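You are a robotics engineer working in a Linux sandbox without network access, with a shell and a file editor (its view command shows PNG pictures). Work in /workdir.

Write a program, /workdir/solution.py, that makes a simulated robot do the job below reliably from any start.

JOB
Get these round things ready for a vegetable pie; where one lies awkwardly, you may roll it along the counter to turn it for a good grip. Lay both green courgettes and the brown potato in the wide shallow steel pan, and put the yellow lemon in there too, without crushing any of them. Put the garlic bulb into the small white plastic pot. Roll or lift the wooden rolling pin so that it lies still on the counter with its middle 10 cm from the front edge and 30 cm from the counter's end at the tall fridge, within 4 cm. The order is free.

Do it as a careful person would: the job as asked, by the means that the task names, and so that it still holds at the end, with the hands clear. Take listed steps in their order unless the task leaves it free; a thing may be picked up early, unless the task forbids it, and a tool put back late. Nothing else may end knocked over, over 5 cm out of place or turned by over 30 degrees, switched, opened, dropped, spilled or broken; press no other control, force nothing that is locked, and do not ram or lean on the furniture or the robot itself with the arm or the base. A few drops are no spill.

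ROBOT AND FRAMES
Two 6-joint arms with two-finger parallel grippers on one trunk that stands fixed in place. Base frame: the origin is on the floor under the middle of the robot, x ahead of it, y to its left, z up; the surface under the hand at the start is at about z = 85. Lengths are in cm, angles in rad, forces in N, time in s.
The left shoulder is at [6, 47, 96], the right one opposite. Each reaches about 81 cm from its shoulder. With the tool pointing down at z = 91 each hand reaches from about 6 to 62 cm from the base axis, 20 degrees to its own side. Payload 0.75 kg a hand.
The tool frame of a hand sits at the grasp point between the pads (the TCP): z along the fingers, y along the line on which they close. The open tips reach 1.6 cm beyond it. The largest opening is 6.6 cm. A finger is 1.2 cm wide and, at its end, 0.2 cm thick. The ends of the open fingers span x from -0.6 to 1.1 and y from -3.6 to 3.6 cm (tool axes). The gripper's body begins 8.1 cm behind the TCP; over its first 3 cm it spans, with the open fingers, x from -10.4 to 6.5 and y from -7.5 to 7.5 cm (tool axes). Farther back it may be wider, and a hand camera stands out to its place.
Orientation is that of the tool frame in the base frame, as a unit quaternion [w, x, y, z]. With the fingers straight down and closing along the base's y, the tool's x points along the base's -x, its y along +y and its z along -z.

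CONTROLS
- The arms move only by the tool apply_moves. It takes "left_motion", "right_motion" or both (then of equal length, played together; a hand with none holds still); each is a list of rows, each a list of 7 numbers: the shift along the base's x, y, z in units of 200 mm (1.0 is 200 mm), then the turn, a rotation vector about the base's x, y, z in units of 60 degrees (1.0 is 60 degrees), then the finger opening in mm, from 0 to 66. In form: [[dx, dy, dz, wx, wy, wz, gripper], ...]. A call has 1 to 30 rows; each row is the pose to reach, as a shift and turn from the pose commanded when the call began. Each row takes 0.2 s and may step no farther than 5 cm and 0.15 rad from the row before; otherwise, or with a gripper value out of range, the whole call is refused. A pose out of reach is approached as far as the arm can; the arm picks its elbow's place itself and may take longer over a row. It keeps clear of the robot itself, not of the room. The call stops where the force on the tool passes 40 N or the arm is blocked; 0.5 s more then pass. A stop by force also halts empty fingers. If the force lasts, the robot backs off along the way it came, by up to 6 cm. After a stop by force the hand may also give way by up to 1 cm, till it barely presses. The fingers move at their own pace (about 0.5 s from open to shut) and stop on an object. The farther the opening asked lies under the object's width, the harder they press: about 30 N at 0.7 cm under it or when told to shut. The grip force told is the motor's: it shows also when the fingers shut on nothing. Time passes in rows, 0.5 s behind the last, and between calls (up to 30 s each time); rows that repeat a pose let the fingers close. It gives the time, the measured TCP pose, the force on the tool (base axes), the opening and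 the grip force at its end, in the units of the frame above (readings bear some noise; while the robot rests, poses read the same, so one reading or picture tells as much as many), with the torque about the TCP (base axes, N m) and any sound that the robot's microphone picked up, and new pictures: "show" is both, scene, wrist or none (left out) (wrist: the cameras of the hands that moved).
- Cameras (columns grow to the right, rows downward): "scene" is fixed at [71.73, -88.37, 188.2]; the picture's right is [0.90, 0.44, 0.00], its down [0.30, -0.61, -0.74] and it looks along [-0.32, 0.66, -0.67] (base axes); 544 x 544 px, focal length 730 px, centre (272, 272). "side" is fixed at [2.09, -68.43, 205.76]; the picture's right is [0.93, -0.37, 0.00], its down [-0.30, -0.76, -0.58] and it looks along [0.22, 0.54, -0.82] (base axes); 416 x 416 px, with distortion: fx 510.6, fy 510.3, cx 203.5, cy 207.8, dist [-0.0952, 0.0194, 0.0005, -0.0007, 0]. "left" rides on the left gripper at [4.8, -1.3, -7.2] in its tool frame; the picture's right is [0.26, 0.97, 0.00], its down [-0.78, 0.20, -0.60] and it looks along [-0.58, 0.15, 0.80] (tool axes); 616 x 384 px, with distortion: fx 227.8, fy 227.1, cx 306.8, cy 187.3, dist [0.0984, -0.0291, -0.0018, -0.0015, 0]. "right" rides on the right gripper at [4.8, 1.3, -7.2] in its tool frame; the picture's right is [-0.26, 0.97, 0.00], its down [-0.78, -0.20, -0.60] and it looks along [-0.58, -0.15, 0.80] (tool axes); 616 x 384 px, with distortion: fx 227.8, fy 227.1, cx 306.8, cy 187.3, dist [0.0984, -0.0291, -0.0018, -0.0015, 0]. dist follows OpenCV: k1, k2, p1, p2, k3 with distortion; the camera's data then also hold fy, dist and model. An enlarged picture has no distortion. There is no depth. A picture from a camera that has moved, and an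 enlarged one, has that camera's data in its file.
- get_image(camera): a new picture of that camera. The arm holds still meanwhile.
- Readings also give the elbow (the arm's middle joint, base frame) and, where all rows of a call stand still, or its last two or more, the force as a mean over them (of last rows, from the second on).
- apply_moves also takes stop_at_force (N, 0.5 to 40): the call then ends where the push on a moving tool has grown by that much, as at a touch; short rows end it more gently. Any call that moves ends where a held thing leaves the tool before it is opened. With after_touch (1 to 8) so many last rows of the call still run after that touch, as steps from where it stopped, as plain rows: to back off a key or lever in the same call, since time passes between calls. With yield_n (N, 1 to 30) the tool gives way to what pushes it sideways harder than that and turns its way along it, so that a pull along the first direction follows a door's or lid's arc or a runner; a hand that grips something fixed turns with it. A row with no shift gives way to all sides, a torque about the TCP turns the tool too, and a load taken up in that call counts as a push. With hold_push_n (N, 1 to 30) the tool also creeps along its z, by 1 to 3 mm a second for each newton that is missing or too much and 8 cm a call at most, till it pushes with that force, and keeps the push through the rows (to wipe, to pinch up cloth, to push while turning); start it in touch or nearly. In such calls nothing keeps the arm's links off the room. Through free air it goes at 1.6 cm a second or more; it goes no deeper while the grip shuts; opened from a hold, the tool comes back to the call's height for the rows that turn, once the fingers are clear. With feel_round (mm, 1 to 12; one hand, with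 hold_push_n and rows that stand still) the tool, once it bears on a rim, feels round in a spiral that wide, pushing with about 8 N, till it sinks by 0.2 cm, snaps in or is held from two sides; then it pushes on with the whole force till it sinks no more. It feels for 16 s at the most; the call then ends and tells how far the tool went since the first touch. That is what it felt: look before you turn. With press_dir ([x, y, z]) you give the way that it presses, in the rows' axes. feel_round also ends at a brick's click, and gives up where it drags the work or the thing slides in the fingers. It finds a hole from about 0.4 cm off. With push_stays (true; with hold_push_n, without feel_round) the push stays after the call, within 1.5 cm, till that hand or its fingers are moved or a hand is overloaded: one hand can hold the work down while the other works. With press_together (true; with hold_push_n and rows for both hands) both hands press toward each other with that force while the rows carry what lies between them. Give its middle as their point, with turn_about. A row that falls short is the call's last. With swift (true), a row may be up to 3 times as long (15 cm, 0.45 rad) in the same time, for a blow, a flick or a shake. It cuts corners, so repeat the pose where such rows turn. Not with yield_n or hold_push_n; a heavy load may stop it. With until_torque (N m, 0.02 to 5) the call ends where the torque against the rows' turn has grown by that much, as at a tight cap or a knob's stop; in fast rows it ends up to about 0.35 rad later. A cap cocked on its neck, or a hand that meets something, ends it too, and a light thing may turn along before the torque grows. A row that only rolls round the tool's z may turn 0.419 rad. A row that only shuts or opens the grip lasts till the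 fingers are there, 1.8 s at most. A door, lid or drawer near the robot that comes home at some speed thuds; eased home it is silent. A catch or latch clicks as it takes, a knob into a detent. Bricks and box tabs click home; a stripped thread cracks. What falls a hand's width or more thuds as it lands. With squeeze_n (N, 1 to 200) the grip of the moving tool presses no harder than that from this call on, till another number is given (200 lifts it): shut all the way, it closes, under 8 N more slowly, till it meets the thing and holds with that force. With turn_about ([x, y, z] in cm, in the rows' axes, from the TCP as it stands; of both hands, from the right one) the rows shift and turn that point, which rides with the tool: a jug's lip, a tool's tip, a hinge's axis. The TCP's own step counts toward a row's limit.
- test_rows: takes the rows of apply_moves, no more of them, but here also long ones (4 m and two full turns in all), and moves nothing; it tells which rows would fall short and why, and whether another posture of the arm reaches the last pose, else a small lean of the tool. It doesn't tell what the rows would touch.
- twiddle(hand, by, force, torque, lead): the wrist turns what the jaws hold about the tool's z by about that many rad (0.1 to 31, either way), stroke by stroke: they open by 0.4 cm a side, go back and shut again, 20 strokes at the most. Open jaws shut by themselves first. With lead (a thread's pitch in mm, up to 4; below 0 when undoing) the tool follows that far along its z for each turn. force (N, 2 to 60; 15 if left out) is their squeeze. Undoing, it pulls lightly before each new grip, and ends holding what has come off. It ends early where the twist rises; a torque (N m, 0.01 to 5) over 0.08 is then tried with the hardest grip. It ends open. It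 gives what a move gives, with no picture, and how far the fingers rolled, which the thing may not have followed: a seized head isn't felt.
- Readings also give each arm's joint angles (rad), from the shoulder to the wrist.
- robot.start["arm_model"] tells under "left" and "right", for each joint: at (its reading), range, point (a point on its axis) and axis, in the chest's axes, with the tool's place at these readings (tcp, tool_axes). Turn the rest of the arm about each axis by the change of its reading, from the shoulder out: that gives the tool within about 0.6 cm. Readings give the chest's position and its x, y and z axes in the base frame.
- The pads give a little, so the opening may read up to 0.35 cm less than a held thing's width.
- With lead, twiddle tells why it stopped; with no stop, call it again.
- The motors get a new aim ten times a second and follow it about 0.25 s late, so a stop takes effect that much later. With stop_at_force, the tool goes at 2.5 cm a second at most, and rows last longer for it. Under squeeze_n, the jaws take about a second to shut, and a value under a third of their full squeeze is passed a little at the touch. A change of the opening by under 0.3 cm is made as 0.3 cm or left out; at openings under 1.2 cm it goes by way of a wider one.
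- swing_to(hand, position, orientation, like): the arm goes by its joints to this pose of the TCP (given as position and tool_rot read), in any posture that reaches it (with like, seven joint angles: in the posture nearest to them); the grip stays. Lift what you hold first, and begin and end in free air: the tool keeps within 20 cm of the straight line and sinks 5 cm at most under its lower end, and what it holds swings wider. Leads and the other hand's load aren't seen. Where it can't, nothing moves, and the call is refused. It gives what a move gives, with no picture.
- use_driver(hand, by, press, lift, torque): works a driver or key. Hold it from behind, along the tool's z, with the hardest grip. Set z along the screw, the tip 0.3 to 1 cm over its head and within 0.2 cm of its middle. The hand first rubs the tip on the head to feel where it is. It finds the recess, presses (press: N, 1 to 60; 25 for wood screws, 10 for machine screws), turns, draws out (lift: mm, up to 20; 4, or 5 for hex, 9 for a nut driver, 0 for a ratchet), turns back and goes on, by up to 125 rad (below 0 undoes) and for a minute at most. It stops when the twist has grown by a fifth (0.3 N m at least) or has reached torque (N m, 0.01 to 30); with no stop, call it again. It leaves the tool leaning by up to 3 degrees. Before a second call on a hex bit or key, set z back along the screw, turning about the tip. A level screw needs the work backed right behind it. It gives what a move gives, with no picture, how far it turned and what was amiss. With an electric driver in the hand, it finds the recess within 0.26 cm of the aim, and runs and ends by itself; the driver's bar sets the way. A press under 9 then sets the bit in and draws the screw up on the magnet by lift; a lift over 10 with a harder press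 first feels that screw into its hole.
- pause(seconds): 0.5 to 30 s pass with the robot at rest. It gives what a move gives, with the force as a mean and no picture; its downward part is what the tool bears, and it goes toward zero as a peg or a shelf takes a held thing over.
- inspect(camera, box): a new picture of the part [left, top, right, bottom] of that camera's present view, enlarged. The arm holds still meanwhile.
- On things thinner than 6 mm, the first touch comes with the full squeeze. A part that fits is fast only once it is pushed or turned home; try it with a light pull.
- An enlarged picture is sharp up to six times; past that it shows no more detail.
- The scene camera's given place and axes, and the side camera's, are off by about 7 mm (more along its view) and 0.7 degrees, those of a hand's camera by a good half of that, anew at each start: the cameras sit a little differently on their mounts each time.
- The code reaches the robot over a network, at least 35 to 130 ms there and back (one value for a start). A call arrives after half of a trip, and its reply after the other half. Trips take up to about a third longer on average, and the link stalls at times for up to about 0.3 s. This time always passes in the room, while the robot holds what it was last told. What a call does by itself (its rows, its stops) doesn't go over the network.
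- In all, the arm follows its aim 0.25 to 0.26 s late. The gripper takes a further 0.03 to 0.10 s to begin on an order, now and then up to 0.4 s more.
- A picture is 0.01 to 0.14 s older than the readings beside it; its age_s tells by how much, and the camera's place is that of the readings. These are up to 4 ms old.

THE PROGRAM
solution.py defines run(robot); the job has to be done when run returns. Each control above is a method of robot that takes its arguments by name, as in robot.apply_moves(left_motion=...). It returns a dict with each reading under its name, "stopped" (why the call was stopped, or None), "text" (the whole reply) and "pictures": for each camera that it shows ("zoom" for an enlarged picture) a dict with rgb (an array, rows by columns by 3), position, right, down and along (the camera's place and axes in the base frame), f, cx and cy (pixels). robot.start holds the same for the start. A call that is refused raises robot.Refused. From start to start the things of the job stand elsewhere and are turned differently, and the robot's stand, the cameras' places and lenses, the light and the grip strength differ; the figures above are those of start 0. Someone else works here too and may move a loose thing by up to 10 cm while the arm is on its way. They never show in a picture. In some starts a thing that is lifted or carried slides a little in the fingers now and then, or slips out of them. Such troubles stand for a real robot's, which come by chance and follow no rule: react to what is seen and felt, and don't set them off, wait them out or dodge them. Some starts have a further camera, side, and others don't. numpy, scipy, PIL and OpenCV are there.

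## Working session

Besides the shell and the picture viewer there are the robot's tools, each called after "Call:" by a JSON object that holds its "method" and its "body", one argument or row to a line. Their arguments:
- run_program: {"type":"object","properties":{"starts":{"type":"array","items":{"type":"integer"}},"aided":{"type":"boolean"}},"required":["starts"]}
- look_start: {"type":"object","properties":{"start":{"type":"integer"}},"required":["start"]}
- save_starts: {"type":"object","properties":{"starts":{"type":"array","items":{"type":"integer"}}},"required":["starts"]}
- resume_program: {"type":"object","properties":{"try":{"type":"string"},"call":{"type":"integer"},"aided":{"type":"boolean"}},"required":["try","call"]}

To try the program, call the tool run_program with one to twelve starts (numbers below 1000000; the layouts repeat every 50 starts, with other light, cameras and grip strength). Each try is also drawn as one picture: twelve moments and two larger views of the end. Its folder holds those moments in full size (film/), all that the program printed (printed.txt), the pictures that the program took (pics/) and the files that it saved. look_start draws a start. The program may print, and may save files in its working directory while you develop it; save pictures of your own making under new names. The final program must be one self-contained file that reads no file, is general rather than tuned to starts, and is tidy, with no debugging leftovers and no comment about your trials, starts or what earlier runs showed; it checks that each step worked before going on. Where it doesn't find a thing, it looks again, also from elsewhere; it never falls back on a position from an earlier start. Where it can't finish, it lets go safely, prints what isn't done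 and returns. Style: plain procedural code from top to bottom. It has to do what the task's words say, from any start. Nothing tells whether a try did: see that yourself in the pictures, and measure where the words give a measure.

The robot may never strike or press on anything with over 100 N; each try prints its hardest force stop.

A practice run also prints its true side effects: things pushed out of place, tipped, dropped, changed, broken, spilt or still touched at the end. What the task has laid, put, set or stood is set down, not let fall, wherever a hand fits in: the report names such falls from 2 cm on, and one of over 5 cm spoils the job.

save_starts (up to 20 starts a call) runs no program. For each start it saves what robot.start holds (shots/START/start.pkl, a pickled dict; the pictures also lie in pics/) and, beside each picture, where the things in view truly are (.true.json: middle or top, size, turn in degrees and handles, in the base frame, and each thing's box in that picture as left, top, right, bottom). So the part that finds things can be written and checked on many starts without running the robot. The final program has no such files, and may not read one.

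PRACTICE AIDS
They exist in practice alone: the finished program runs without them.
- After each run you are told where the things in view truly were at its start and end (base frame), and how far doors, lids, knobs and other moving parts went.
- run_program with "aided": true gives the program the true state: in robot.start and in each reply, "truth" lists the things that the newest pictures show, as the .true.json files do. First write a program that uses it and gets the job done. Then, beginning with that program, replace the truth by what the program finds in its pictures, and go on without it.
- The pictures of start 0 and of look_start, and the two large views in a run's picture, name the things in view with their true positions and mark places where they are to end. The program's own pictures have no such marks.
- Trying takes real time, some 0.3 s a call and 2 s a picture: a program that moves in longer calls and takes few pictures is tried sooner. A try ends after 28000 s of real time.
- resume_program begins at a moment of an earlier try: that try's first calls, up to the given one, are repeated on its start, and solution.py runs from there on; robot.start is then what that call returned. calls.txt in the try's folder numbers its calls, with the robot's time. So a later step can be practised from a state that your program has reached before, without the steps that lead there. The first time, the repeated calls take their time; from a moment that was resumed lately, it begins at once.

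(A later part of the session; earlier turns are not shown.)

```bash
cd /workdir; sed -n 1,420p solution.py
```

```text
"""Puts courgettes, potato and lemon in the pan, the garlic in the pot and the rolling pin on its mark.

Lengths are in cm, angles in rad. A pose of a hand is [x, y, z, yaw, roll, pitch], with the fingers
pointing down at roll = pitch = 0. A spot of a thing is [x, y, z, yaw] of its middle.
"""
from collections import Counter
from types import SimpleNamespace

import cv2
import numpy as np
from scipy.optimize import least_squares
from scipy.spatial.transform import Rotation

HANDS = ("left", "right")
TOP = 85.0            # height of the counter
CLEAR = TOP + 13      # a height of the TCP that is clear of all things
TIP = 1.6             # the fingertips' reach beyond the TCP
UP = np.array([0.0, 0.0, 1.0])
DOWN = Rotation.from_matrix(np.diag([-1.0, 1.0, -1.0]))

PAN_RIM, PAN_FLOOR = TOP + 6.5, TOP + 0.4
PAN_HALF = (15.7, 12.65)      # half length and width to the middle of the flange
POT_RIM, POT_RADIUS = TOP + 6.1, 4.45

SHOULDERS = {"left": np.array([6.0, 47, 96]), "right": np.array([6.0, -47, 96])}
WRIST, ARM = 20.0, 60.58      # from the TCP back to the wrist; from the shoulder to the wrist of the straight arm
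EASY_REACH, REACH = 56.5, 59.2
WRIST_BEND = 2.13             # a little short of the joint's end
WIDEST = 6.6                  # opening of the fingers
PITCHES = np.radians([12, 0, -12, -22, -30, -37])
ROLLS = np.radians([-20, -10, 0, 10, 20])
TOUCH = 12.0                  # an upward force that friction alone does not read as
LEEWAY = 0.4                  # a vegetable that is brushed rolls aside
EASY, RELAY, NEVER = 6.0, 2.0, 1000.0     # costs

# half: half the length; radius: half the width; height: of the middle (of the rim for vessels);
# grip: height of the TCP in a grasp; squeeze: in N; hue, saturation (at least) and lightness (against the
# picture's greys): its colours; contrast: of a clear edge; slack: how well it keeps to its shape;
# sure: the score of a fit that can be trusted
KINDS = {
    "pan": dict(half=16.3, radius=13.2, height=6.5, hue=None, contrast=4, slack=0.3, sure=0.5),
    "pot": dict(half=4.5, radius=4.5, height=6.1, hue=None, contrast=8, slack=0.3, sure=0.6),
    "rolling pin": dict(half=20, radius=2.6, height=2.6, grip=2.45, squeeze=30,
                        hue=(15, 50), saturation=0.14, lightness=(0.8, 2.2), contrast=8, slack=0.3, sure=0.42),
    "courgette": dict(half=10, radius=2.1, height=2.1, grip=2.4, squeeze=18,
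                      hue=(68, 182), saturation=0.14, lightness=(0.3, 2.0), contrast=8, slack=0.35, sure=0.42),
    "lemon": dict(half=3.7, radius=2.7, height=2.6, grip=2.5, squeeze=15,
                  hue=(42, 70), saturation=0.22, lightness=(1.0, 3.0), contrast=10, slack=0.35, sure=0.45),
    "potato": dict(half=3.7, radius=2.8, height=2.4, grip=2.45, squeeze=15,
                   hue=(20, 46), saturation=0.12, lightness=(0.9, 1.45), contrast=8, slack=0.5, sure=0.52),
    "garlic": dict(half=2.3, radius=2.3, height=2.1, grip=2.6, squeeze=12,
                   hue=None, lightness=(1.25, 1.95), contrast=8, slack=0.5, sure=0.66),
}
VESSELS, LONG = ("pan", "pot"), ("courgette", "rolling pin")
VEGETABLES = ("courgette", "potato", "lemon")
FOR_PAN = ("first courgette", "second courgette", "potato", "lemon")
MOVABLE = FOR_PAN + ("garlic", "rolling pin")
NAMES = ("pan", "rolling pin", "first courgette", "second courgette", "lemon", "pot", "potato", "garlic")
KIND_OF = {name: "courgette" if "courgette" in name else name for name in NAMES}


# ---------------------------------------------------------------- geometry

def unit(vectors):
    return vectors / np.maximum(np.linalg.norm(vectors, axis=-1, keepdims=True), 1e-9)


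def wrap(angle, period=2 * np.pi):
    return (angle + period / 2) % period - period / 2


def apart(first, second):
    """Level distance between two places."""
    return np.linalg.norm(first[:2] - second[:2])


def grid(*axes):
    """All combinations of the given values, one to a row."""
    return np.stack(np.meshgrid(*axes, indexing="ij"), -1).reshape(-1, len(axes)).astype(float)


def heading(yaw):
    return np.stack([np.cos(yaw), np.sin(yaw), np.zeros_like(yaw)], -1)


def tool_rotation(reading, hand):
    return Rotation.from_quat(np.roll(reading[hand + "_tool_rot"], -1))


def fingertips(reading, hand):
    return reading[hand + "_position"] + tool_rotation(reading, hand).apply([0.25, 0, TIP])


def pan_distance(pan, points, rounding=2.5):
    """Level distance of points from the middle of the pan's flange, below 0 inside."""
    offset = points[..., :2] - pan[:2]
    local = np.abs(np.stack([offset @ heading(pan[3])[:2], offset @ heading(pan[3] + np.pi / 2)[:2]], -1))
    beyond = local - PAN_HALF + rounding
    return np.linalg.norm(np.maximum(beyond, 0), axis=-1) + np.minimum(beyond.max(-1), 0) - rounding


def resting_height(kind, places, pan):
    """Height of a thing's middle where it lies on the counter or in the pan."""
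    in_pan = pan is not None and kind != "pan" and pan_distance(pan, places) < 0
    return np.where(in_pan, PAN_FLOOR, TOP) + KINDS[kind]["height"] + 0 * places[..., 0]


# ---------------------------------------------------------------- cameras

def project(picture, points):
    """Pixel coordinates of points."""
    axes = np.array([picture["right"], picture["down"], picture["along"]])
    local = (np.asarray(points, float) - picture["position"]) @ axes.T
    depth = np.maximum(local[..., 2], 0.1)
    x, y = local[..., 0] / depth, local[..., 1] / depth
    if "dist" in picture:
        k1, k2, p1, p2 = picture["dist"][:4]
        r = np.minimum(x * x + y * y, 2.8)
        gain = 1 + k1 * r + k2 * r * r
        x, y = (x * gain + 2 * p1 * x * y + p2 * (r + 2 * x * x),
                y * gain + 2 * p2 * x * y + p1 * (r + 2 * y * y))
    return np.stack([picture["f"] * x + picture["cx"],
                     picture.get("fy", picture["f"]) * y + picture["cy"]], -1)


def sample(image, pixels):
    """Interpolated values of an image at an array of pixel coordinates."""
    flat = pixels.reshape(-1, 2).astype(np.float32) - 0.5
    padded = np.zeros((len(flat) // 1024 + 1, 1024, 2), np.float32)
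    padded.reshape(-1, 2)[:len(flat)] = flat
    values = cv2.remap(image, padded, None, cv2.INTER_LINEAR, borderMode=cv2.BORDER_REPLICATE)
    return values.reshape(-1, *image.shape[2:])[:len(flat)].reshape(pixels.shape[:-1] + image.shape[2:])


def adjusted(picture, shift, turn=np.zeros(3)):
    """The picture with its camera shifted and turned."""
    rotation = Rotation.from_rotvec(turn)
    axes = {name: rotation.apply(picture[name]) for name in ("right", "down", "along")}
    return {**picture, **axes, "position": picture["position"] + shift}


def finger_shape(reading, hand, length, margin=0.0):
    """For both fingers, the corners of their last `length` cm."""
    fingers = []
    for side in (-1, 1):
        corners = []
        for height in (-margin, min(length, 4.8), length):
            taper = np.clip(height, 0, 4.8)
            for x in (-0.3 - 0.19 * taper - margin, 0.8 + 0.21 * taper + 0.5 * max(height - 4.8, 0) + margin):
                for y in (-margin, 0.15 + 0.47 * taper + margin):
                    corners.append([x, side * (reading[hand + "_opening"] / 2 + y), TIP - height])
        fingers.append(reading[hand + "_position"] + tool_rotation(reading, hand).apply(corners))
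    return fingers


def painted(picture, solids):
    """Mask of the pixels that convex solids cover."""
    mask = np.zeros(picture["rgb"].shape[:2], np.uint8)
    for corners in solids:
        hull = cv2.convexHull(np.round(project(picture, corners) - 0.5).astype(np.int32))
        cv2.fillConvexPoly(mask, hull, 1)
    return mask


def mount_error(readings, hand):
    """How far a hand's camera sits from its nominal place (tool axes), from the fingertips' outline."""
    steps = np.linspace(0.1, 0.9, 9)[:, None]
    points, tangents, sides = [], [], []
    for side in (-1, 1):
        corners = np.array([[1.19, 4.28, TIP - 2], [0.77, 3.3, TIP], [-0.24, 3.3, TIP], [-0.58, 3.3, TIP - 2]])
        corners[:, 1] *= side
        for a, b in zip(corners[:-1], corners[1:]):
            points += list(a + steps * (b - a))
            tangents += [0.01 * (b - a)] * len(steps)
            sides += [side] * len(steps)
    points, tangents, sides = np.array(points), np.array(tangents), np.array(sides)
    best = np.zeros(3)
    for span, count, reach in ((1.3, 21, 3.0), (0.15, 7, 1.5), (0.05, 5, 1.2)):
        shifts = best + grid(*[np.linspace(-span, span, count)] * 3)
        contrast = 0
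        for reading in readings:
            picture, tcp = reading["pictures"][hand], reading[hand + "_position"]
            to_base = tool_rotation(reading, hand).as_matrix().T
            light = np.log(cv2.GaussianBlur(picture["rgb"].max(2).astype(np.float32), (0, 0), 1) + 10)
            along = project(picture, tcp + (points + tangents) @ to_base) - project(picture, tcp + points @ to_base)
            outward = reach * unit(along)[:, ::-1] * [-1, 1] * sides[:, None]
            pixels = project(picture, tcp + (points - shifts[:, None]) @ to_base)
            step = sample(light, pixels + outward) - sample(light, pixels - outward)
            contrast = contrast + np.clip(step, -0.2, 0.9).mean(1)
        best = shifts[contrast.argmax()]
    return best


def fingertip_pixel(hand, opened, shut, first, second):
    """Where the shut fingertips show in a scene picture, from what changed as they shut; None if unclear."""
    before, after = (cv2.GaussianBlur(p["rgb"].astype(np.float32), (0, 0), 1.2) for p in (first, second))
    after *= np.median((before + 5) / (after + 5))
    changed = np.clip(np.abs(np.minimum(after, 225) - np.minimum(before, 225)).max(2) / 10, 0, 1) - 0.5

    def covered(length, margin=0.0):
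        return painted(second, finger_shape(opened, hand, length, margin) + finger_shape(shut, hand, length, margin))

    inside, around = covered(3.5), covered(2.5, 0.6) & (1 - covered(8))
    left, top, width, height = cv2.boundingRect(inside | around)
    template = (inside / inside.sum() - around / around.sum())[top:top + height, left:left + width]
    _, match, _, place = cv2.minMaxLoc(cv2.matchTemplate(changed, template.astype(np.float32), cv2.TM_CCORR))
    if match < 0.3:
        return None
    return project(second, fingertips(shut, hand)) + place - (left, top)


def scene_error(sightings):
    """The scene camera's shift and turn that best explain (picture, point, pixel) sightings."""
    def misfit(error):
        misses = [(project(adjusted(picture, error[:3], error[3:]), point) - pixel)
                  * np.linalg.norm(point - picture["position"]) / picture["f"] / 0.4
                  for picture, point, pixel in sightings]
        misses = [miss / (1 + miss @ miss / 6) ** 0.4 for miss in misses]
        return np.concatenate(misses + [error[:3] / 0.6, error[3:] / 0.01])
    error = least_squares(misfit, np.zeros(6), x_scale=[1] * 3 + [0.01] * 3).x
    return error[:3], error[3:]


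# ---------------------------------------------------------------- finding things in a picture

def make_view(picture, covered=None):
    """The picture with its colours balanced, its edges, and a mask of what the robot covers."""
    rgb = cv2.GaussianBlur(picture["rgb"].astype(np.float32) / 255, (0, 0), 0.8)
    hsv = cv2.cvtColor(rgb, cv2.COLOR_RGB2HSV)
    covered = np.zeros(rgb.shape[:2], np.uint8) if covered is None else covered
    neutral = (hsv[..., 1] < 0.3) & (hsv[..., 2] > 0.2) & (hsv[..., 2] < 0.9) & (covered == 0)
    grey = np.median(rgb[neutral], 0) if neutral.any() else np.full(3, 0.5)
    balanced = (rgb * (grey.mean() / grey) ** np.clip((1 - rgb) / 0.15, 0, 1)).astype(np.float32)
    lab = cv2.cvtColor(np.clip(balanced, 0, 1), cv2.COLOR_RGB2Lab)
    gradient = (cv2.Sobel(lab, -1, 1, 0) + 1j * cv2.Sobel(lab, -1, 0, 1)) / 4
    slope = np.linalg.norm(gradient, axis=2).astype(np.float32)
    lie = (gradient ** 2).sum(2) / (slope ** 2 + 1e-6)
    covered = cv2.copyMakeBorder(covered[3:-3, 3:-3], 3, 3, 3, 3, cv2.BORDER_CONSTANT, value=1)
    return {**picture, "hsv": cv2.cvtColor(balanced, cv2.COLOR_RGB2HSV), "lab": lab, "grey": grey.mean(),
            "edges": np.maximum(slope - cv2.blur(slope, (7, 7)) * 0.8, 0), "lie": np.dstack([lie.real, lie.imag]),
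            "free": 1 - covered.astype(np.float32)}


def colour_mask(view, kind):
    """How well each pixel suits the kind's colour, from 0 to 1."""
    hue, saturation, value = np.moveaxis(view["hsv"], 2, 0)
    if KINDS[kind]["hue"] is None:
        lightest = {"pan": 0.3, "pot": 0.8, "garlic": 1.2}[kind] * view["grey"]
        return (np.clip((0.3 - saturation) / 0.08, 0, 1) * np.clip(value / lightest, 0, 1) ** 2).astype(np.float32)
    low, high = KINDS[kind]["hue"]
    return (np.clip(np.minimum(hue - low, high - hue) / 4 + 0.5, 0, 1)
            * np.clip((saturation - KINDS[kind]["saturation"]) / 0.1 + 0.5, 0, 1)).astype(np.float32)


def profile(kind, count):
    """Rows (place on the axis, radius, direction) that go round a long thing."""
    radius = KINDS[kind]["radius"]
    if kind == "courgette":
        places = np.linspace(-8.3, 8.3, count // 3)
        radii = radius - 0.4 * (places / 8.3) ** 2
        ends = [(8.5, 1.65, turn) for turn in np.linspace(-1, 1, count // 6)]
    else:
        places = np.r_[np.linspace(-11.5, 11.5, count // 3), -18.5, -16, 16, 18.5]
        radii = np.where(np.abs(places) < 12.5, radius, 1.15)
        ends = [(19.3, 1.1, turn) for turn in (-0.4, 0, 0.4)] + [(11.2, 2.6, turn) for turn in (-0.8, 0.8)]
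    one_side = np.vstack([np.c_[places, radii, np.full(len(places), np.pi / 2)], ends])
    return np.vstack([one_side, one_side * [-1, 1, 1] + [0, 0, np.pi]])


def rims(kind, count):
    """Rows (x, y, z, outward direction) along the edges of a vessel, from the middle of its rim."""
    if kind == "pot":
        turn = np.linspace(0, 2 * np.pi, count, endpoint=False)
        return np.vstack([np.c_[radius * heading(turn[::skip])[:, :2], 0 * turn[::skip] + z, turn[::skip]]
                          for radius, z, skip in ((POT_RADIUS, 0, 1), (3.4, TOP - POT_RIM, 3))])
    rows = []
    for length, width, z, share in ((16.25, 13.25, 0, 10), (15.15, 12.1, 0, 10), (14, 11, 0.4 + TOP - PAN_RIM, 20)):
        for along in np.linspace(-0.8, 0.8, count // share):
            rows += [(length, along * width, z, 0), (-length, along * width, z, np.pi),
                     (along * length, width, z, np.pi / 2), (along * length, -width, z, -np.pi / 2)]
    return np.array(rows)


def outline(kind, spots, eye, count):
    """Points on the outline of a thing at each of the spots, seen from eye, their outward directions and radii."""
    middle, yaw = spots[..., None, :3], spots[..., None, 3]
    if kind in VESSELS:
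        x, y, z, turn = rims(kind, count).T
        points = middle + x[:, None] * heading(yaw) + y[:, None] * heading(yaw + np.pi / 2) + z[:, None] * UP
        return points, unit(np.cross(points - eye, heading(yaw + turn + np.pi / 2))), 1.0
    if kind in LONG:
        place, radius, turn = profile(kind, count).T[..., None]
        core = middle + place * heading(yaw)
        across = unit(np.cross(heading(yaw), core - eye))
        normals = np.cos(turn) * unit(np.cross(core - eye, across)) + np.sin(turn) * across
        return core + radius * normals, normals, radius
    size = np.array([KINDS[kind][name] for name in ("half", "radius", "height")])
    axes = np.concatenate([heading(yaw), heading(yaw + np.pi / 2), 0 * middle + UP], -2)
    toward = (eye - middle) @ axes.swapaxes(-1, -2) / size
    nearness = 1 / np.maximum((toward ** 2).sum(-1, keepdims=True), 1.1)
    turn, across = np.linspace(0, 2 * np.pi, count, endpoint=False)[:, None], unit(np.cross(toward, [1, 0.01, 0]))
    circle = np.cos(turn) * across + np.sin(turn) * unit(np.cross(toward, across))
    ball = nearness * toward + np.sqrt(1 - nearness) * circle
    return middle + (ball * size) @ axes, unit((ball / size) @ axes), size[2]


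def visible(view, points, pan):
    """1 for points that are in the picture and hidden by neither the robot nor the pan."""
    seen = sample(view["free"], project(view, points))
    if pan is None:
        return seen
    ray = view["position"] - points
    at_rim = points + ray * np.maximum(PAN_RIM - points[..., 2:], 0) / np.maximum(ray[..., 2:], 1)
    return seen * (np.sign(pan_distance(pan, points)) * pan_distance(pan, at_rim) > 0.9)


def edge_frames(view, points, normals):
    """For outline points, how an edge along the outline would lie in the picture, in the form of view["lie"]."""
    across, down = np.moveaxis(unit(project(view, points + 0.1 * normals) - project(view, points)), -1, 0)
    return np.stack([across ** 2 - down ** 2, 2 * across * down], -1)


def likely_spots(view, kind, mask, box, pan):
    """The most promising distinct spots for a thing within box (x from, x to, y from, y to)."""
    half, radius = KINDS[kind]["half"], KINDS[kind]["radius"]
    step = 1.5 if kind == "pan" else 0.7 if half == radius else 1.0
    places = grid(np.arange(box[0], box[1], step), np.arange(box[2], box[3], step))
    places = np.c_[places, resting_height(kind, places, pan)]
    pixels = project(view, places)
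    within = ((pixels > 0) & (pixels < mask.shape[::-1])).all(1)
    if not within.any():
        return []
    scale = view["f"] / np.median(np.linalg.norm(places[within] - view["position"], axis=1))

    def spread(image, cm):
        return cv2.dilate(image, cv2.getStructuringElement(cv2.MORPH_ELLIPSE, (2 * int(cm * scale + 0.5) + 1,) * 2))

    coloured = KINDS[kind]["hue"] is not None
    core = cv2.blur(mask, (int(scale) + 1,) * 2)
    places = places[within & (sample(spread(core, 2) if coloured else core, pixels) > 0.5 * (kind not in VESSELS))]
    yaws = [0.0] if half == radius else np.linspace(0, np.pi, 4 if half < 5 else 24, endpoint=False)
    strength = np.clip(3 * view["edges"] / KINDS[kind]["contrast"], 0, 1)
    blur = 0.35 * step * scale
    edges = cv2.GaussianBlur((strength[..., None] * view["lie"]).astype(np.float32), (0, 0), blur) * max(blur, 1)
    spots, scores = np.zeros((0, 4)), np.zeros(0)
    for yaw in yaws:
        tried = np.c_[places, np.full(len(places), yaw)]
        points, normals, radii = outline(kind, tried, view["position"], 60 if kind == "pan" else 24)
        evidence = np.minimum((sample(edges, project(view, points)) * edge_frames(view, points, normals)).sum(-1), 1)
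        if coloured:
            evidence = (evidence / 2 + sample(mask, project(view, points - 0.4 * radii * normals))
                        - sample(mask, project(view, points + normals)) / 2)
        seen = visible(view, points, pan)
        spots = np.vstack([spots, tried])
        scores = np.r_[scores, (evidence * seen).sum(-1) / np.maximum(seen.sum(-1), 0.6 * seen.shape[-1])]
    chosen = []
    while len(chosen) < (8 if coloured else 20) and scores.size and scores.max() > 0.05:
        chosen.append(spots[scores.argmax()])
        scores[np.linalg.norm(spots[:, :2] - chosen[-1][:2], axis=1) < 2.1] = 0
    return chosen


def lengthwise_shift(view, kind, mask, spot, pan):
    """How far a long thing has to be shifted along its length to end where its colour does."""
    half, shifts = KINDS[kind]["half"], np.arange(-4, 4.1, 0.25)
    along = np.arange(-half - 7, half + 7, 0.25)
    core = spot[:3] + along[:, None] * heading(spot[3])
    across = np.cross(heading(spot[3]), unit(core - view["position"]))
    colour = np.max([sample(mask, project(view, core + side * unit(across))) for side in (-0.6, 0, 0.6)], 0)
    reach = half + 1.2 * (1 / np.maximum(np.linalg.norm(across, axis=1), 0.3) - 1)
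    covers = np.abs(along - shifts[:, None]) < reach
    return shifts[(covers @ ((colour - 0.5) * visible(view, core, pan)) - 0.3 * np.abs(shifts)).argmax()]


def fit_outline(view, kind, mask, spot, pan):
    """Moves a spot till the thing's outline lies on edges in the picture. Gives (score from 0 to 1, spot)."""
    spot, slack, swell = spot.copy(), KINDS[kind]["slack"], 0.0
    pitch = max(0.08, 0.6 * np.linalg.norm(spot[:3] - view["position"]) / view["f"])
    offsets = pitch * np.arange(-int(1.5 / pitch) - 5, int(1.5 / pitch) + 6)
    for width in (1.2, 0.9, 0.7, 0.7, 1.5 * slack, 1.5 * slack, 1.5 * slack):
        points, normals, radii = outline(kind, spot, view["position"], 60)
        points = points + swell * normals
        pixels = project(view, points[:, None] + offsets[:, None] * normals[:, None])
        lab, colour = sample(view["lab"], pixels), sample(mask, pixels)
        change = np.linalg.norm(lab[:, 4:] - lab[:, :-4], axis=2)
        sharpness = np.maximum(change[:, 3:-3] - np.minimum(change[:, :-6], change[:, 6:]), 0)
        aligned = (sample(view["lie"], pixels[:, 5:-5]) * edge_frames(view, points, normals)[:, None]).sum(-1)
        suits = colour[:, 1:-9] * (1 - 0.6 * colour[:, 9:-1] * (KINDS[kind]["hue"] is not None))
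        suits = (0.2 + 0.8 * suits) * np.clip(0.15 + 1.1 * aligned, 0, 1)
        strength = sharpness / KINDS[kind]["contrast"]
        best = (np.sqrt(strength) * suits * np.exp(-0.5 * (offsets[5:-5] / width) ** 2)).argmax(1)
        miss = offsets[5:-5][best]
        seen = visible(view, points, pan)
        weight = seen * (np.minimum(strength, 1) * suits)[np.arange(len(best)), best]
        slopes = np.c_[normals[:, :2], (np.cross(UP, points - spot[:3]) * normals).sum(1), np.ones(len(points))]
        weighted = slopes.T * weight / (1 + (miss / width) ** 2)
        stiffness = np.diag([0.2, 0.2, 0.2, 1000 if kind in VESSELS else 3])
        step = np.linalg.solve(weighted @ slopes + stiffness, weighted @ miss - stiffness[3] * swell)
        spot[[0, 1, 3]] += step[:3]
        spot[2], swell = resting_height(kind, spot[:2], pan), swell + step[3]
        if kind in LONG and width == 0.9:
            spot[:3] += lengthwise_shift(view, kind, mask, spot, pan) * heading(spot[3])
    score = (weight * np.exp(-0.5 * (miss / slack) ** 2)).sum() / max(seen.sum(), 0.6 * len(seen))
    if kind not in VESSELS:
        inner = np.vstack([points - share * radii * normals for share in (0.3, 0.6, 0.9)])
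        shown, pixels = visible(view, inner, pan) + 1e-6, project(view, inner)
        lightness = np.average(sample(view["hsv"], pixels)[:, 2], weights=shown) / view["grey"]
        darkest, lightest = KINDS[kind]["lightness"]
        score *= np.average(sample(mask, pixels), weights=shown)
        score *= np.clip(1 + min(lightness - darkest, lightest - lightness) / 0.4, 0.45, 1)
    return score * (0.8 + 0.2 * seen.mean()), spot


def without(view, known):
    """The view with all masked out that the known (kind, spot) things cover."""
    solids = [points + 0.3 * normals for points, normals, _ in
              (outline(kind, spot, view["position"], 40) for kind, spot in known)
              if ((points - view["position"]) @ view["along"]).min() > 1]
    return {**view, "free": view["free"] * (1 - painted(view, solids))}
```

```bash
cd /workdir; sed -n 420,900p solution.py
```

```text
def sightings(view, kind, box, pan=None, known=(), guesses=()):
    """The (score, spot) fits of a thing within box, best first; the known things hide what they cover."""
    view = without(view, [thing for thing in known if thing[0] != "pan"])
    mask = colour_mask(view, kind) * view["free"]
    fits = [fit_outline(view, kind, mask, spot, pan) for spot in [*guesses, *likely_spots(view, kind, mask, box, pan)]]
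    return sorted((fit for fit in fits if box[0] < fit[1][0] < box[1] and box[2] < fit[1][1] < box[3]),
                  key=lambda fit: -fit[0])


def edge_strengths(view, depths, span, across, along):
    """How clear an edge shows on the counter at each of the depths, in the direction across, over a span along."""
    pixels = project(view, depths[:, None, None] * heading(across) + span[:, None] * heading(along) + TOP * UP)
    lab = sample(view["lab"], pixels)
    change = np.linalg.norm(lab[4:] - lab[:-4], axis=2)
    sharpness = change[3:-3] - np.minimum(change[:-6], change[6:])
    seen = sample(view["free"], pixels[5:-5])
    clarity = np.interp(sharpness, [0, 8, 60], [0, 1, 1.1])
    return np.pad((clarity * seen).sum(1) / np.maximum(seen.sum(1), len(span) / 3), 5)


def strong_peaks(strengths, share):
    return [i for i, strength in enumerate(strengths)
            if strength > max(0.35, share * strengths.max()) and strength >= strengths[i - 4:i + 5].max()]


def find_front(view, known):
    """The distance and the yaw of the counter's front edge, the last long edge before the known things; or None."""
    view, yaws = without(view, known), np.radians(np.arange(-4, 4.1, 0.5))
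    depths = np.arange(12, max(min(spot[0] for _, spot in known) + 2, 20), 0.2)
    strengths = np.array([edge_strengths(view, depths, np.arange(-70, 50, 0.5), yaw, yaw + np.pi / 2) for yaw in yaws])
    yaw = yaws[strengths.max(1).argmax()]
    peaks = strong_peaks(strengths[np.abs(yaws - yaw) < 0.01].max(0), 0.7)
    return (depths[peaks[-1]], yaw) if peaks else None


def find_end(view, known, front, yaw):
    """The distance of the counter's end, a long edge left of the known things where the front edge stops; or None."""
    leftmost = max(outline(kind, spot, view["position"], 40)[0][:, 1].max() for kind, spot in known)
    view, depths = without(view, known), leftmost + np.arange(-4, 50, 0.25)
    strengths = np.array([edge_strengths(view, depths, front + np.arange(1, 45, 0.5), turn + np.pi / 2, turn)
                          for turn in yaw + np.radians([-0.5, 0, 0.5])]).max(0)
    scores = {}
    for peak in strong_peaks(strengths, 0.6):
        beyond = depths[peak] + np.arange(3, 15, 0.5)
        goes_on = edge_strengths(view, front + np.arange(-1.6, 1.7, 0.2), beyond, yaw, yaw + np.pi / 2).max()
        scores[depths[peak]] = strengths[peak] - 0.7 * goes_on
    return max((depth for depth in scores if scores[depth] > 0.15), key=scores.get, default=None)


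# ---------------------------------------------------------------- planning

def pose_rotation(poses):
    return Rotation.from_euler("ZXY", poses[..., 3:]) * DOWN


def azimuth(hand, places):
    return np.arctan2(places[..., 1] - SHOULDERS[hand][1], places[..., 0] - SHOULDERS[hand][0])


def stretch(hand, positions, pointing):
    """Distance from the shoulder to the wrist, and the wrist's bend."""
    wrist = positions - WRIST * pointing - SHOULDERS[hand]
    far = np.linalg.norm(wrist, axis=-1)
    slope = (np.arcsin(wrist[..., 2] / far) - np.arccos(np.minimum(far / ARM, 1)))[..., None]
    forearm = np.cos(slope) * unit(wrist * [1, 1, 0]) + np.sin(slope) * UP
    return far, np.arccos(np.clip((forearm * pointing).sum(-1), -1, 1))


def strain(far, bend):
    """Cost of having the wrist so far from the shoulder and so bent."""
    cost = 2.5 * np.exp(np.minimum(far - REACH, 0) / 1.1) + np.maximum(23 - far, 0) / 2 + 10 * np.maximum(0.6 - bend, 0)
    return np.where((far < REACH) & (bend < WRIST_BEND), cost, NEVER)


def others_than(name, things):
    return [(KIND_OF[other], spot) for other, spot in things.items() if other != name]


def hand_points(opening):
    """Points on the outside of the fingers and of the gripper's body, in tool axes."""
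    points = []
    for side in (-1, 1):
        for height in (0, 1.2, 2.4, 3.6, 4.8, 6.4):
            taper = min(height, 4.8)
            points += [(x, side * (opening / 2 + 0.15 + 0.47 * taper), TIP - height)
                       for x in (-0.3 - 0.19 * taper, 0.8 + 0.21 * taper)]
        points += [(2.6, side * (opening / 2 + 2.4), -3.9), (2.2, side * 7.5, -8.1), (-2.2, side * 7.5, -8.1),
                   (3, side * 3.5, -8.1), (6.3, side * 2, -7.8), (4.6, side * 2, -6.6), (-10.4, side * 3, -8.1),
                   (-6, side * 3, -8.1)]
    return np.array(points)


def girth(kind, along):
    """Radius of a thing at a distance from its middle."""
    return np.where(np.abs(along) > 14, 1.2, KINDS[kind]["radius"])


def beads(kind, spots):
    """Middles and radii of balls that fill a thing at each of the spots."""
    core = KINDS[kind]["half"] - KINDS[kind]["radius"] + 1.4 * (kind == "rolling pin")
    along = np.linspace(-core, core, 1 + int(np.ceil(core / 1.4)) + (core > 0))
    return spots[..., None, :3] + along[:, None] * heading(spots[..., None, 3]), girth(kind, 1.15 * along)


def clearance(kind, spot, points, inside=False):
    """How far points stay from a thing and from all that is under it; inside: from the pan's walls."""
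    if kind in ("pan", "pot"):
        rise, rounding = points[..., 2] - spot[2] - 0.3, 0
        if kind == "pot":
            level = np.linalg.norm(points[..., :2] - spot[:2], axis=-1) - POT_RADIUS - 0.1
        else:
            level = np.where(inside, 0.2 * np.minimum(rise, 0) - pan_distance(spot, points),
                             pan_distance(spot, points, 0) - 0.3) - 0.55
    else:
        x, y, rise = np.moveaxis(points - spot[..., :3], -1, 0)
        cos, sin = np.cos(spot[..., 3]), np.sin(spot[..., 3])
        along = x * cos + y * sin
        rounding = girth(kind, along)
        level = np.hypot(np.maximum(np.abs(along) + rounding - KINDS[kind]["half"], 0), y * cos - x * sin)
    return np.hypot(np.maximum(level, 0), np.maximum(rise, 0)) + np.minimum(np.maximum(level, rise), 0) - rounding


def gap_between(kind, spots, other, other_spot):
    """How far a thing at each of the spots stays from another."""
    middles, radii = beads(kind, spots)
    return (clearance(other, other_spot, middles) - radii).min(-1)


def tightness(gap):
    """Cost of passing something by this gap."""
    return 3 * np.exp(-np.maximum(gap, -1) / 0.5) + 10 * np.maximum(-1 - gap, 0)


def crowding(points, radii, others):
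    """Cost of rows of balls, each row being one piece that comes down among the other things."""
    cost = np.zeros(len(points))
    for kind, spot in others:
        inside = kind == "pan" and pan_distance(spot, points[:, :1]) < 0
        gap = (clearance(kind, spot, points, inside) - radii).min(1)
        cost += tightness(gap + LEEWAY * (kind in VEGETABLES))
    return cost


def holding_poses(kind, spots, angles, opening, offset=None):
    """Poses with the given angles that hold a thing at the spots, and how far each is raised to spare the tips.

    offset is the place of the thing's middle in tool axes."""
    axes = pose_rotation(np.c_[np.zeros_like(angles), angles]).as_matrix()
    if offset is None:
        offset = [0.25, 0, KINDS[kind]["grip"] - KINDS[kind]["height"]]
    positions = spots[:, :3] - axes @ offset
    lowest = positions[:, 2] + (axes[:, 2] @ hand_points(opening).T).min(1)
    raised = np.maximum(spots[:, 2] - KINDS[kind]["height"] + 0.5 - lowest, 0)
    return np.c_[positions + raised[:, None] * UP, angles], axes, raised


def holds(kind, spots, hand, others):
    """For each spot and each of PITCHES, the cost and the pose of the hand's best hold on a thing there.

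    The rolling pin, being heavy, counts as a centimetre farther out."""
    opening = 2 * KINDS[kind]["radius"] + 1
    tilts = grid(PITCHES, ROLLS, [0, np.pi])
    each, tilt = np.repeat(spots, len(tilts), 0), np.tile(tilts, (len(spots), 1))
    angles = np.c_[each[:, 3] + tilt[:, 2], tilt[:, 1], tilt[:, 0]]
    poses, axes, raised = holding_poses(kind, each, angles, opening)
    twist = np.abs(wrap(poses[:, 3] - azimuth(hand, poses)))
    far, bend = stretch(hand, poses[:, :3], axes[:, :, 2])
    cost = (strain(far + (kind == "rolling pin"), bend) + 2 * raised ** 2
            + 3 * poses[:, 5] ** 2 + 8 * poses[:, 4] ** 2 + 3 * np.maximum(twist - 1.6, 0) ** 2)
    usable = (twist < 2.3) & (cost < NEVER)
    points = poses[usable, None, :3] + hand_points(opening) @ axes[usable].transpose(0, 2, 1)
    cost[usable] += crowding(points, 0, others)
    cost = np.where(usable, cost, NEVER).reshape(len(spots), len(PITCHES), -1)
    best = cost.argmin(2)[..., None, None]
    return cost.min(2), np.take_along_axis(poses.reshape(*cost.shape, 6), best, 2)[:, :, 0]


def picks(kind, spot, hand, others):
    """For each of PITCHES, the cost and the pose of the hand's best grasp on a thing where it lies."""
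    turns = np.arange(0, np.pi, np.pi / 12) if kind == "garlic" else np.zeros(1)
    cost, poses = holds(kind, spot + turns[:, None] * [0, 0, 0, 1], hand, others)
    return cost.min(0), poses[cost.argmin(0), np.arange(len(PITCHES))]


def repitching(kind):
    """Cost of taking a thing up at one pitch and setting it down at another."""
    lever = KINDS[kind]["half"] - KINDS[kind]["radius"] + 0.8
    return (lever * (PITCHES[:, None] - PITCHES)) ** 2


def routes(kind, spot, ends, end_costs, others):
    """The cost of bringing a thing to each of the ends in one go, with the hand and its two poses for it."""
    found = []
    for hand in HANDS:
        pick_costs, pick_poses = picks(kind, spot, hand, others)
        costs, poses = end_costs[hand]
        total = (pick_costs[:, None] + repitching(kind) + costs[:, None]).reshape(len(ends), -1)
        first, second = np.divmod(total.argmin(1), len(PITCHES))
        found.append((total.min(1), pick_poses[first], poses[np.arange(len(ends)), second]))
    side = (found[1][0] < found[0][0]).astype(int)
    return (side, *(np.array(column)[side, np.arange(len(ends))] for column in zip(*found)))


def placings(kind, spots, others, extra=0):
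    """For each hand, the costs and poses of setting a thing down at the spots."""
    room = crowding(*beads(kind, spots), others) + extra
    table = {}
    for hand in HANDS:
        costs, poses = np.full((len(spots), len(PITCHES)), NEVER), np.zeros((len(spots), len(PITCHES), 6))
        tried = (room < 25) & (np.linalg.norm(spots[:, :2] - SHOULDERS[hand][:2], axis=1) < 73)
        if tried.any():
            costs[tried], poses[tried] = holds(kind, spots[tried], hand, others)
        table[hand] = (costs + room[:, None], poses)
    return table


def pan_spots(kind, pan, step):
    """Spots all over the floor of the pan."""
    x, y, yaw = grid(np.arange(-11, 11.1, step), np.arange(-8, 8.1, step),
                     np.arange(0, np.pi, np.pi / (12 if kind == "courgette" else 6))).T
    places = pan[:3] + x[:, None] * heading(pan[3]) + y[:, None] * heading(pan[3] + np.pi / 2)
    spots = np.c_[places[:, :2], resting_height(kind, places, pan), pan[3] + yaw]
    return spots[crowding(*beads(kind, spots), [("pan", pan)]) < 3]


def share_pan(names, done, things, blocked):
    """A spot in the pan for each named vegetable, so that all have room; those done stay unless they are in the way.

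    blocked holds the spots at which a hand could not come down."""
    pan = things["pan"]
    tables, options = {}, []
    for name in names:
        kind, spot = KIND_OF[name], things[name]
        if kind not in tables:
            spots = pan_spots(kind, pan, 1.0 if kind == "courgette" else 1.33)
            tables[kind] = spots, placings(kind, spots, [("pan", pan)])
        spots, table = tables[kind]
        _, cost, _, poses = routes(kind, spot, spots, table, [("pan", pan)])
        for costs, held in table.values():
            relayed = costs.min(1) + RELAY + 3 < cost
            cost[relayed] = costs.min(1)[relayed] + RELAY + 3
            poses[relayed] = held[relayed, costs.argmin(1)[relayed]]
        cost += sum(4 * (np.linalg.norm(spots[:, :2] - other[:2], axis=1) < 3.5) for other in blocked)
        kept = np.argsort(cost + np.random.default_rng(0).uniform(0, 4, len(cost)))[:400]
        tips = hand_points(2 * KINDS[kind]["radius"] + 1).reshape(2, -1, 3)[:, [2, 3, 6, 7]].reshape(-1, 3)
        fingers = poses[kept, None, :3] + tips @ pose_rotation(poses[kept]).as_matrix().transpose(0, 2, 1)
        spots, cost = spots[kept], cost[kept]
        if name in done:
            spots, cost = np.vstack([spot, spots]), np.r_[0, cost + 2 * RELAY]
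            fingers = np.vstack([fingers[:1] + 50 * UP, fingers])
        options.append((kind, spots, cost, fingers))
    clash = {}
    for i, (kind, spots, _, fingers) in enumerate(options):
        middles, radii = beads(kind, spots)
        points = np.hstack([middles, fingers]).astype(np.float32)
        radii = np.r_[radii, np.zeros(fingers.shape[1])].astype(np.float32)
        for j, (other, places, _, _) in enumerate(options):
            if i != j:
                gaps = clearance(other, places[:, None, None].astype(np.float32), points) - radii
                clash[i, j] = tightness(gaps.min(2) + LEEWAY)
                if names[i] in done and names[j] in done:
                    clash[i, j][0, 0] = 0
    clash = {(i, j): np.maximum(clash[i, j], clash[j, i].T) for i, j in clash}
    order = range(len(options))
    choice = [np.random.default_rng(i).integers(len(options[i][2]), size=800) for i in order]
    for i in 4 * list(order):
        choice[i] = (options[i][2] + sum(clash[i, j][choice[j]] for j in order if j != i)).argmin(1)
    total = sum(options[i][2][choice[i]] + sum(clash[i, j][choice[j], choice[i]] for j in range(i)) for i in order)
    return {name: options[i][1][choice[i][total.argmin()]] for i, name in enumerate(names)}


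def pose_in_pot(pot, angles, opening):
    """Poses with the fingertips as deep in the pot as leaves them room to let go."""
    dip = np.clip(6.9 - opening, 1.4, 2.6)
    tips = pose_rotation(np.r_["-1", np.zeros_like(angles), angles]).apply([0.25, 0, TIP - dip])
    return np.r_["-1", pot[:3] - tips, angles]


def pot_placings(pot):
    """For each hand, the costs and poses that put the fingertips just inside the pot."""
    table = {}
    for hand in HANDS:
        pitches = np.linspace(-0.7, 0, 15)
        angles = np.c_[np.full(len(pitches), azimuth(hand, pot)), 0 * pitches, pitches]
        poses = pose_in_pot(pot, angles, 2 * KINDS["garlic"]["radius"])
        costs = strain(*stretch(hand, poses[:, :3], pose_rotation(poses).apply(UP))) + 5 * pitches ** 2
        nearest = np.abs(PITCHES - pitches[costs.argmin()]).argmin()
        table[hand] = (np.where(np.arange(len(PITCHES)) == nearest, costs.min(), NEVER)[None],
                       np.tile(poses[costs.argmin()], (1, len(PITCHES), 1)))
    return table


def pin_goal(corner):
    return corner[:3] + 10 * heading(corner[3]) - 30 * heading(corner[3] + np.pi / 2)


def is_done(name, things, corner):
    spot = things[name]
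    if name == "rolling pin":
        return apart(spot, pin_goal(corner)) < 2.3
    if name == "garlic":
        return "pot" in things and apart(spot, things["pot"]) < 3.5
    return pan_distance(things["pan"], spot) < 0


def counter_spots(kind, corner, pan):
    """Spots on the front part of the counter where a thing may be put down for a while."""
    x, y, yaw = grid(corner[0] + np.arange(6, 32, 2), np.arange(-24, 25, 2), np.arange(0, np.pi, np.pi / 12)).T
    spots = np.c_[x, y, np.full(len(x), TOP + KINDS[kind]["height"]), yaw]
    middles = beads(kind, spots)[0]
    overhang = 7 * (kind == "rolling pin")
    return spots[(middles[..., 0].min(1) > corner[0] + 5 - overhang) & (middles[..., 0].max(1) < corner[0] + 36)
                 & (middles[..., 1].max(1) < corner[1] - 6) & (pan_distance(pan, spots) > 0)]


def end_placings(name, things, corner, shares):
    """The spots where a thing may end, and for each hand the costs and poses of setting it down there."""
    kind, others = KIND_OF[name], others_than(name, things)
    if name == "garlic":
        return things["pot"][None], pot_placings(things["pot"])
    if name in FOR_PAN:
        return shares[name][None], placings(kind, shares[name][None], others)
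    x, y, turn = grid(np.arange(-1.5, 1.6, 0.5), [-1, 0, 1], np.arange(-0.6, 0.61, 0.1)).T
    ends = np.c_[pin_goal(corner)[:2] + np.c_[x, y], 0 * x + TOP + KINDS[kind]["height"], corner[3] + np.pi / 2 + turn]
    return ends, placings(kind, ends, others, 0.6 * (x ** 2 + y ** 2) + 4 * turn ** 2)


def transfer(name, spots, table, things, waiting, failures):
    """The cheapest way to take a thing to one of the spots in one go, leaving room round the waiting things."""
    kind = KIND_OF[name]
    table = {hand: (costs + 2 * max(failures[name, hand] - 1, 0), poses) for hand, (costs, poses) in table.items()}
    sides, costs, grasps, releases = routes(kind, things[name], spots, table, others_than(name, things))
    for other in waiting:
        if other != name and name != "garlic":
            gap = gap_between(kind, spots, KIND_OF[other], things[other])
            costs = costs + 1.5 * np.maximum(4 - gap, 0) * (pan_distance(things["pan"], spots) > 0)
    best = costs.argmin()
    return dict(name=name, cost=costs[best], hand=HANDS[sides[best]], grasp=grasps[best], release=releases[best],
                spot=spots[best])


def best_transfer(names, things, corner, shares, waiting, failures):
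    """The cheapest step that takes one of the named things to its place, or to where a hand can take it on."""
    steps = [transfer(name, *end_placings(name, things, corner, shares), things, waiting, failures) for name in names]
    for name in names if min(step["cost"] for step in steps) > EASY else ():
        kind = KIND_OF[name]
        spots = counter_spots(kind, corner, things["pan"])
        if name in FOR_PAN:
            spots = np.vstack([spots, pan_spots(kind, things["pan"], 2)])
        table = placings(kind, spots, others_than(name, things))
        settled = {other: spot for other, spot in things.items() if other not in waiting}
        final = end_placings(name, settled, corner, shares)[1]
        onward = np.min([(table[hand][0][:, :, None] + repitching(kind) + final[hand][0].min(0)).min((1, 2))
                         for hand in HANDS], 0)
        table = {hand: (costs + onward[:, None] + RELAY, poses) for hand, (costs, poses) in table.items()}
        steps.append(transfer(name, spots, table, things, waiting, failures))
    return min(steps, key=lambda step: step["cost"])


def next_transfer(names, done, things, corner, failures, blocked):
    """The best next step for the named things, or None. The rolling pin comes last, unless it is in the way."""
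    vegetables = [name for name in names if name in FOR_PAN]
    shares = {} if set(vegetables) <= set(done) else share_pan(vegetables, done, things, blocked)
    waiting = [name for name in names if name != "rolling pin" and
               (name not in done or not np.array_equal(shares.get(name, things[name]), things[name]))]
    if not waiting:
        if "rolling pin" not in names or "rolling pin" in done:
            return None
        return best_transfer(["rolling pin"], things, corner, shares, waiting, failures)
    step = best_transfer(waiting, things, corner, shares, waiting, failures)
    if step["cost"] > EASY and "rolling pin" in names:
        without_pin = {name: spot for name, spot in things.items() if name != "rolling pin"}
        if best_transfer(waiting, without_pin, corner, shares, waiting, failures)["cost"] < step["cost"] - 2:
            aside = best_transfer(["rolling pin"], things, corner, shares, waiting, failures)
            if aside["cost"] < step["cost"] + 3 and apart(aside["spot"], things["rolling pin"]) > 2:
                return aside
    return step


# ---------------------------------------------------------------- moving the arms

def hand_pose(job, hand):
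    return np.r_[job.reading[hand + "_position"], (tool_rotation(job.reading, hand) * DOWN.inv()).as_euler("ZXY")]


def wrist_of(hand, pose):
    """From the shoulder to the wrist."""
    return pose[:3] + pose_rotation(pose).apply([0, 0, -WRIST]) - SHOULDERS[hand]


def within(hand, pose, reach):
    """The pose, drawn in level toward the shoulder till the wrist is no farther from it than reach."""
    wrist = wrist_of(hand, pose)
    excess = np.linalg.norm(wrist[:2]) - np.sqrt(max(reach ** 2 - wrist[2] ** 2, 0))
    return np.r_[pose[:2] - unit(wrist[:2]) * max(excess, 0), pose[2:]]


def reachable(hand, pose):
    """The pose, drawn in toward the shoulder till the arm can take it."""
    for reach in np.arange(ARM - 0.2, 45, -0.1):
        nearer = within(hand, pose, reach)
        if stretch(hand, nearer[:3], pose_rotation(nearer).apply(UP))[1] < WRIST_BEND:
            break
    return nearer


def lifted(hand, pose, rise):
    """The pose straight above, or on an arc about the shoulder where the arm is nearly straight."""
    reach = max(np.linalg.norm(wrist_of(hand, pose)), EASY_REACH - 0.5) + 0.08 * rise
    return within(hand, pose + [0, 0, rise, 0, 0, 0], min(reach, ARM - 0.7))


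def backed_off(hand, pose, rise):
    """The pose drawn back along the fingers."""
    back = np.r_[pose[:3] + pose_rotation(pose).apply([0, 0, -rise / np.cos(pose[5])]), pose[3:]]
    return within(hand, back, max(np.linalg.norm(wrist_of(hand, pose)), EASY_REACH))


def arm_angles(hand, pose):
    """The upper arm's rise and the elbow's bend."""
    wrist = wrist_of(hand, pose)
    bend = 2 * np.arccos(min(np.linalg.norm(wrist) / ARM, 1))
    return np.arcsin(unit(wrist)[2]) + bend / 2, bend


def wrist_at(bearing, rise, bend):
    """From the shoulder to the wrist, at these angles of the arm."""
    slope = np.asarray(rise - bend / 2)[..., None]
    return ARM * np.cos(bend / 2)[..., None] * (np.cos(slope) * heading(bearing) + np.sin(slope) * UP)


def arch(hand, pose):
    """Two poses by which to get out to a pose at which the arm is nearly straight, or else none.

    Going straight out or in there, the friction of shoulder and elbow adds up to a reading that stops the arm;
    over this arch the two joints turn against each other."""
    wrist = wrist_of(hand, pose)
    if np.linalg.norm(wrist) < EASY_REACH + 0.3:
        return []
    foot = within(hand, pose, EASY_REACH)
    top = wrist_at(np.arctan2(wrist[1], wrist[0]), arm_angles(hand, foot)[0] + 0.025, arm_angles(hand, pose)[1] - 0.05)
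    top = np.r_[pose[:3] + top - wrist, pose[3:]]
    return [foot, top] if apart(reachable(hand, top), top) < 5 else []


def swing(hand, start, end, step):
    """Poses a row apart, after start up to end, that turn each joint one way only and start and stop softly."""
    joints = []
    for pose in (start, end):
        bearing = azimuth(hand, wrist_of(hand, pose) + SHOULDERS[hand])
        joints.append(np.r_[bearing, arm_angles(hand, pose), wrap(pose[3] - bearing), pose[4:]])
    for count in range(2, 200):
        speeds = np.minimum(np.minimum(np.arange(1, count + 1), np.arange(count, 0, -1)), 3)
        rows = joints[0] + (joints[1] - joints[0]) * np.r_[0, np.cumsum(speeds)][:, None] / speeds.sum()
        poses = np.c_[SHOULDERS[hand] + wrist_at(*rows.T[:3]), rows[:, 0] + rows[:, 3], rows[:, 4:]]
        turns = pose_rotation(poses)
        poses[:, :3] += turns.apply([0, 0, WRIST])
        if (np.linalg.norm(np.diff(poses[:, :3], axis=0), axis=1).max() < step
                and (turns[1:] * turns[:-1].inv()).magnitude().max() < min(0.05 * step, 0.14)):
            break
    return poses[1:]


def play(job, hand, waypoints, step, show="none"):
    """Commands a hand through the waypoints. False if it was stopped or did not get there."""
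    poses, waypoints = [job.aim[hand]], [reachable(hand, pose) for pose in waypoints]
    for start, end in zip(poses + waypoints, waypoints):
        for pose in swing(hand, start, end, step):
            last, pose = poses[-1], reachable(hand, pose)
            count = int(np.linalg.norm(pose[:3] - last[:3]) / 4.8) + 1
            poses += [np.r_[place, pose[3:]] for place in np.linspace(last[:3], pose[:3], count + 1)[1:]]
    poses = np.array(poses[1:])
    for first in range(0, len(poses), 22):
        part, aim = poses[first:first + 22], job.aim[hand]
        turns = (pose_rotation(part) * pose_rotation(aim).inv()).as_rotvec()
        rows = np.c_[(part[:, :3] - aim[:3]) / 20, turns / np.radians(60), np.full(len(part), 10 * job.opening[hand])]
        try:
            job.reading = job.robot.apply_moves(**{hand + "_motion": rows.tolist()},
                                                show=show if first + 22 >= len(poses) else "none")
```

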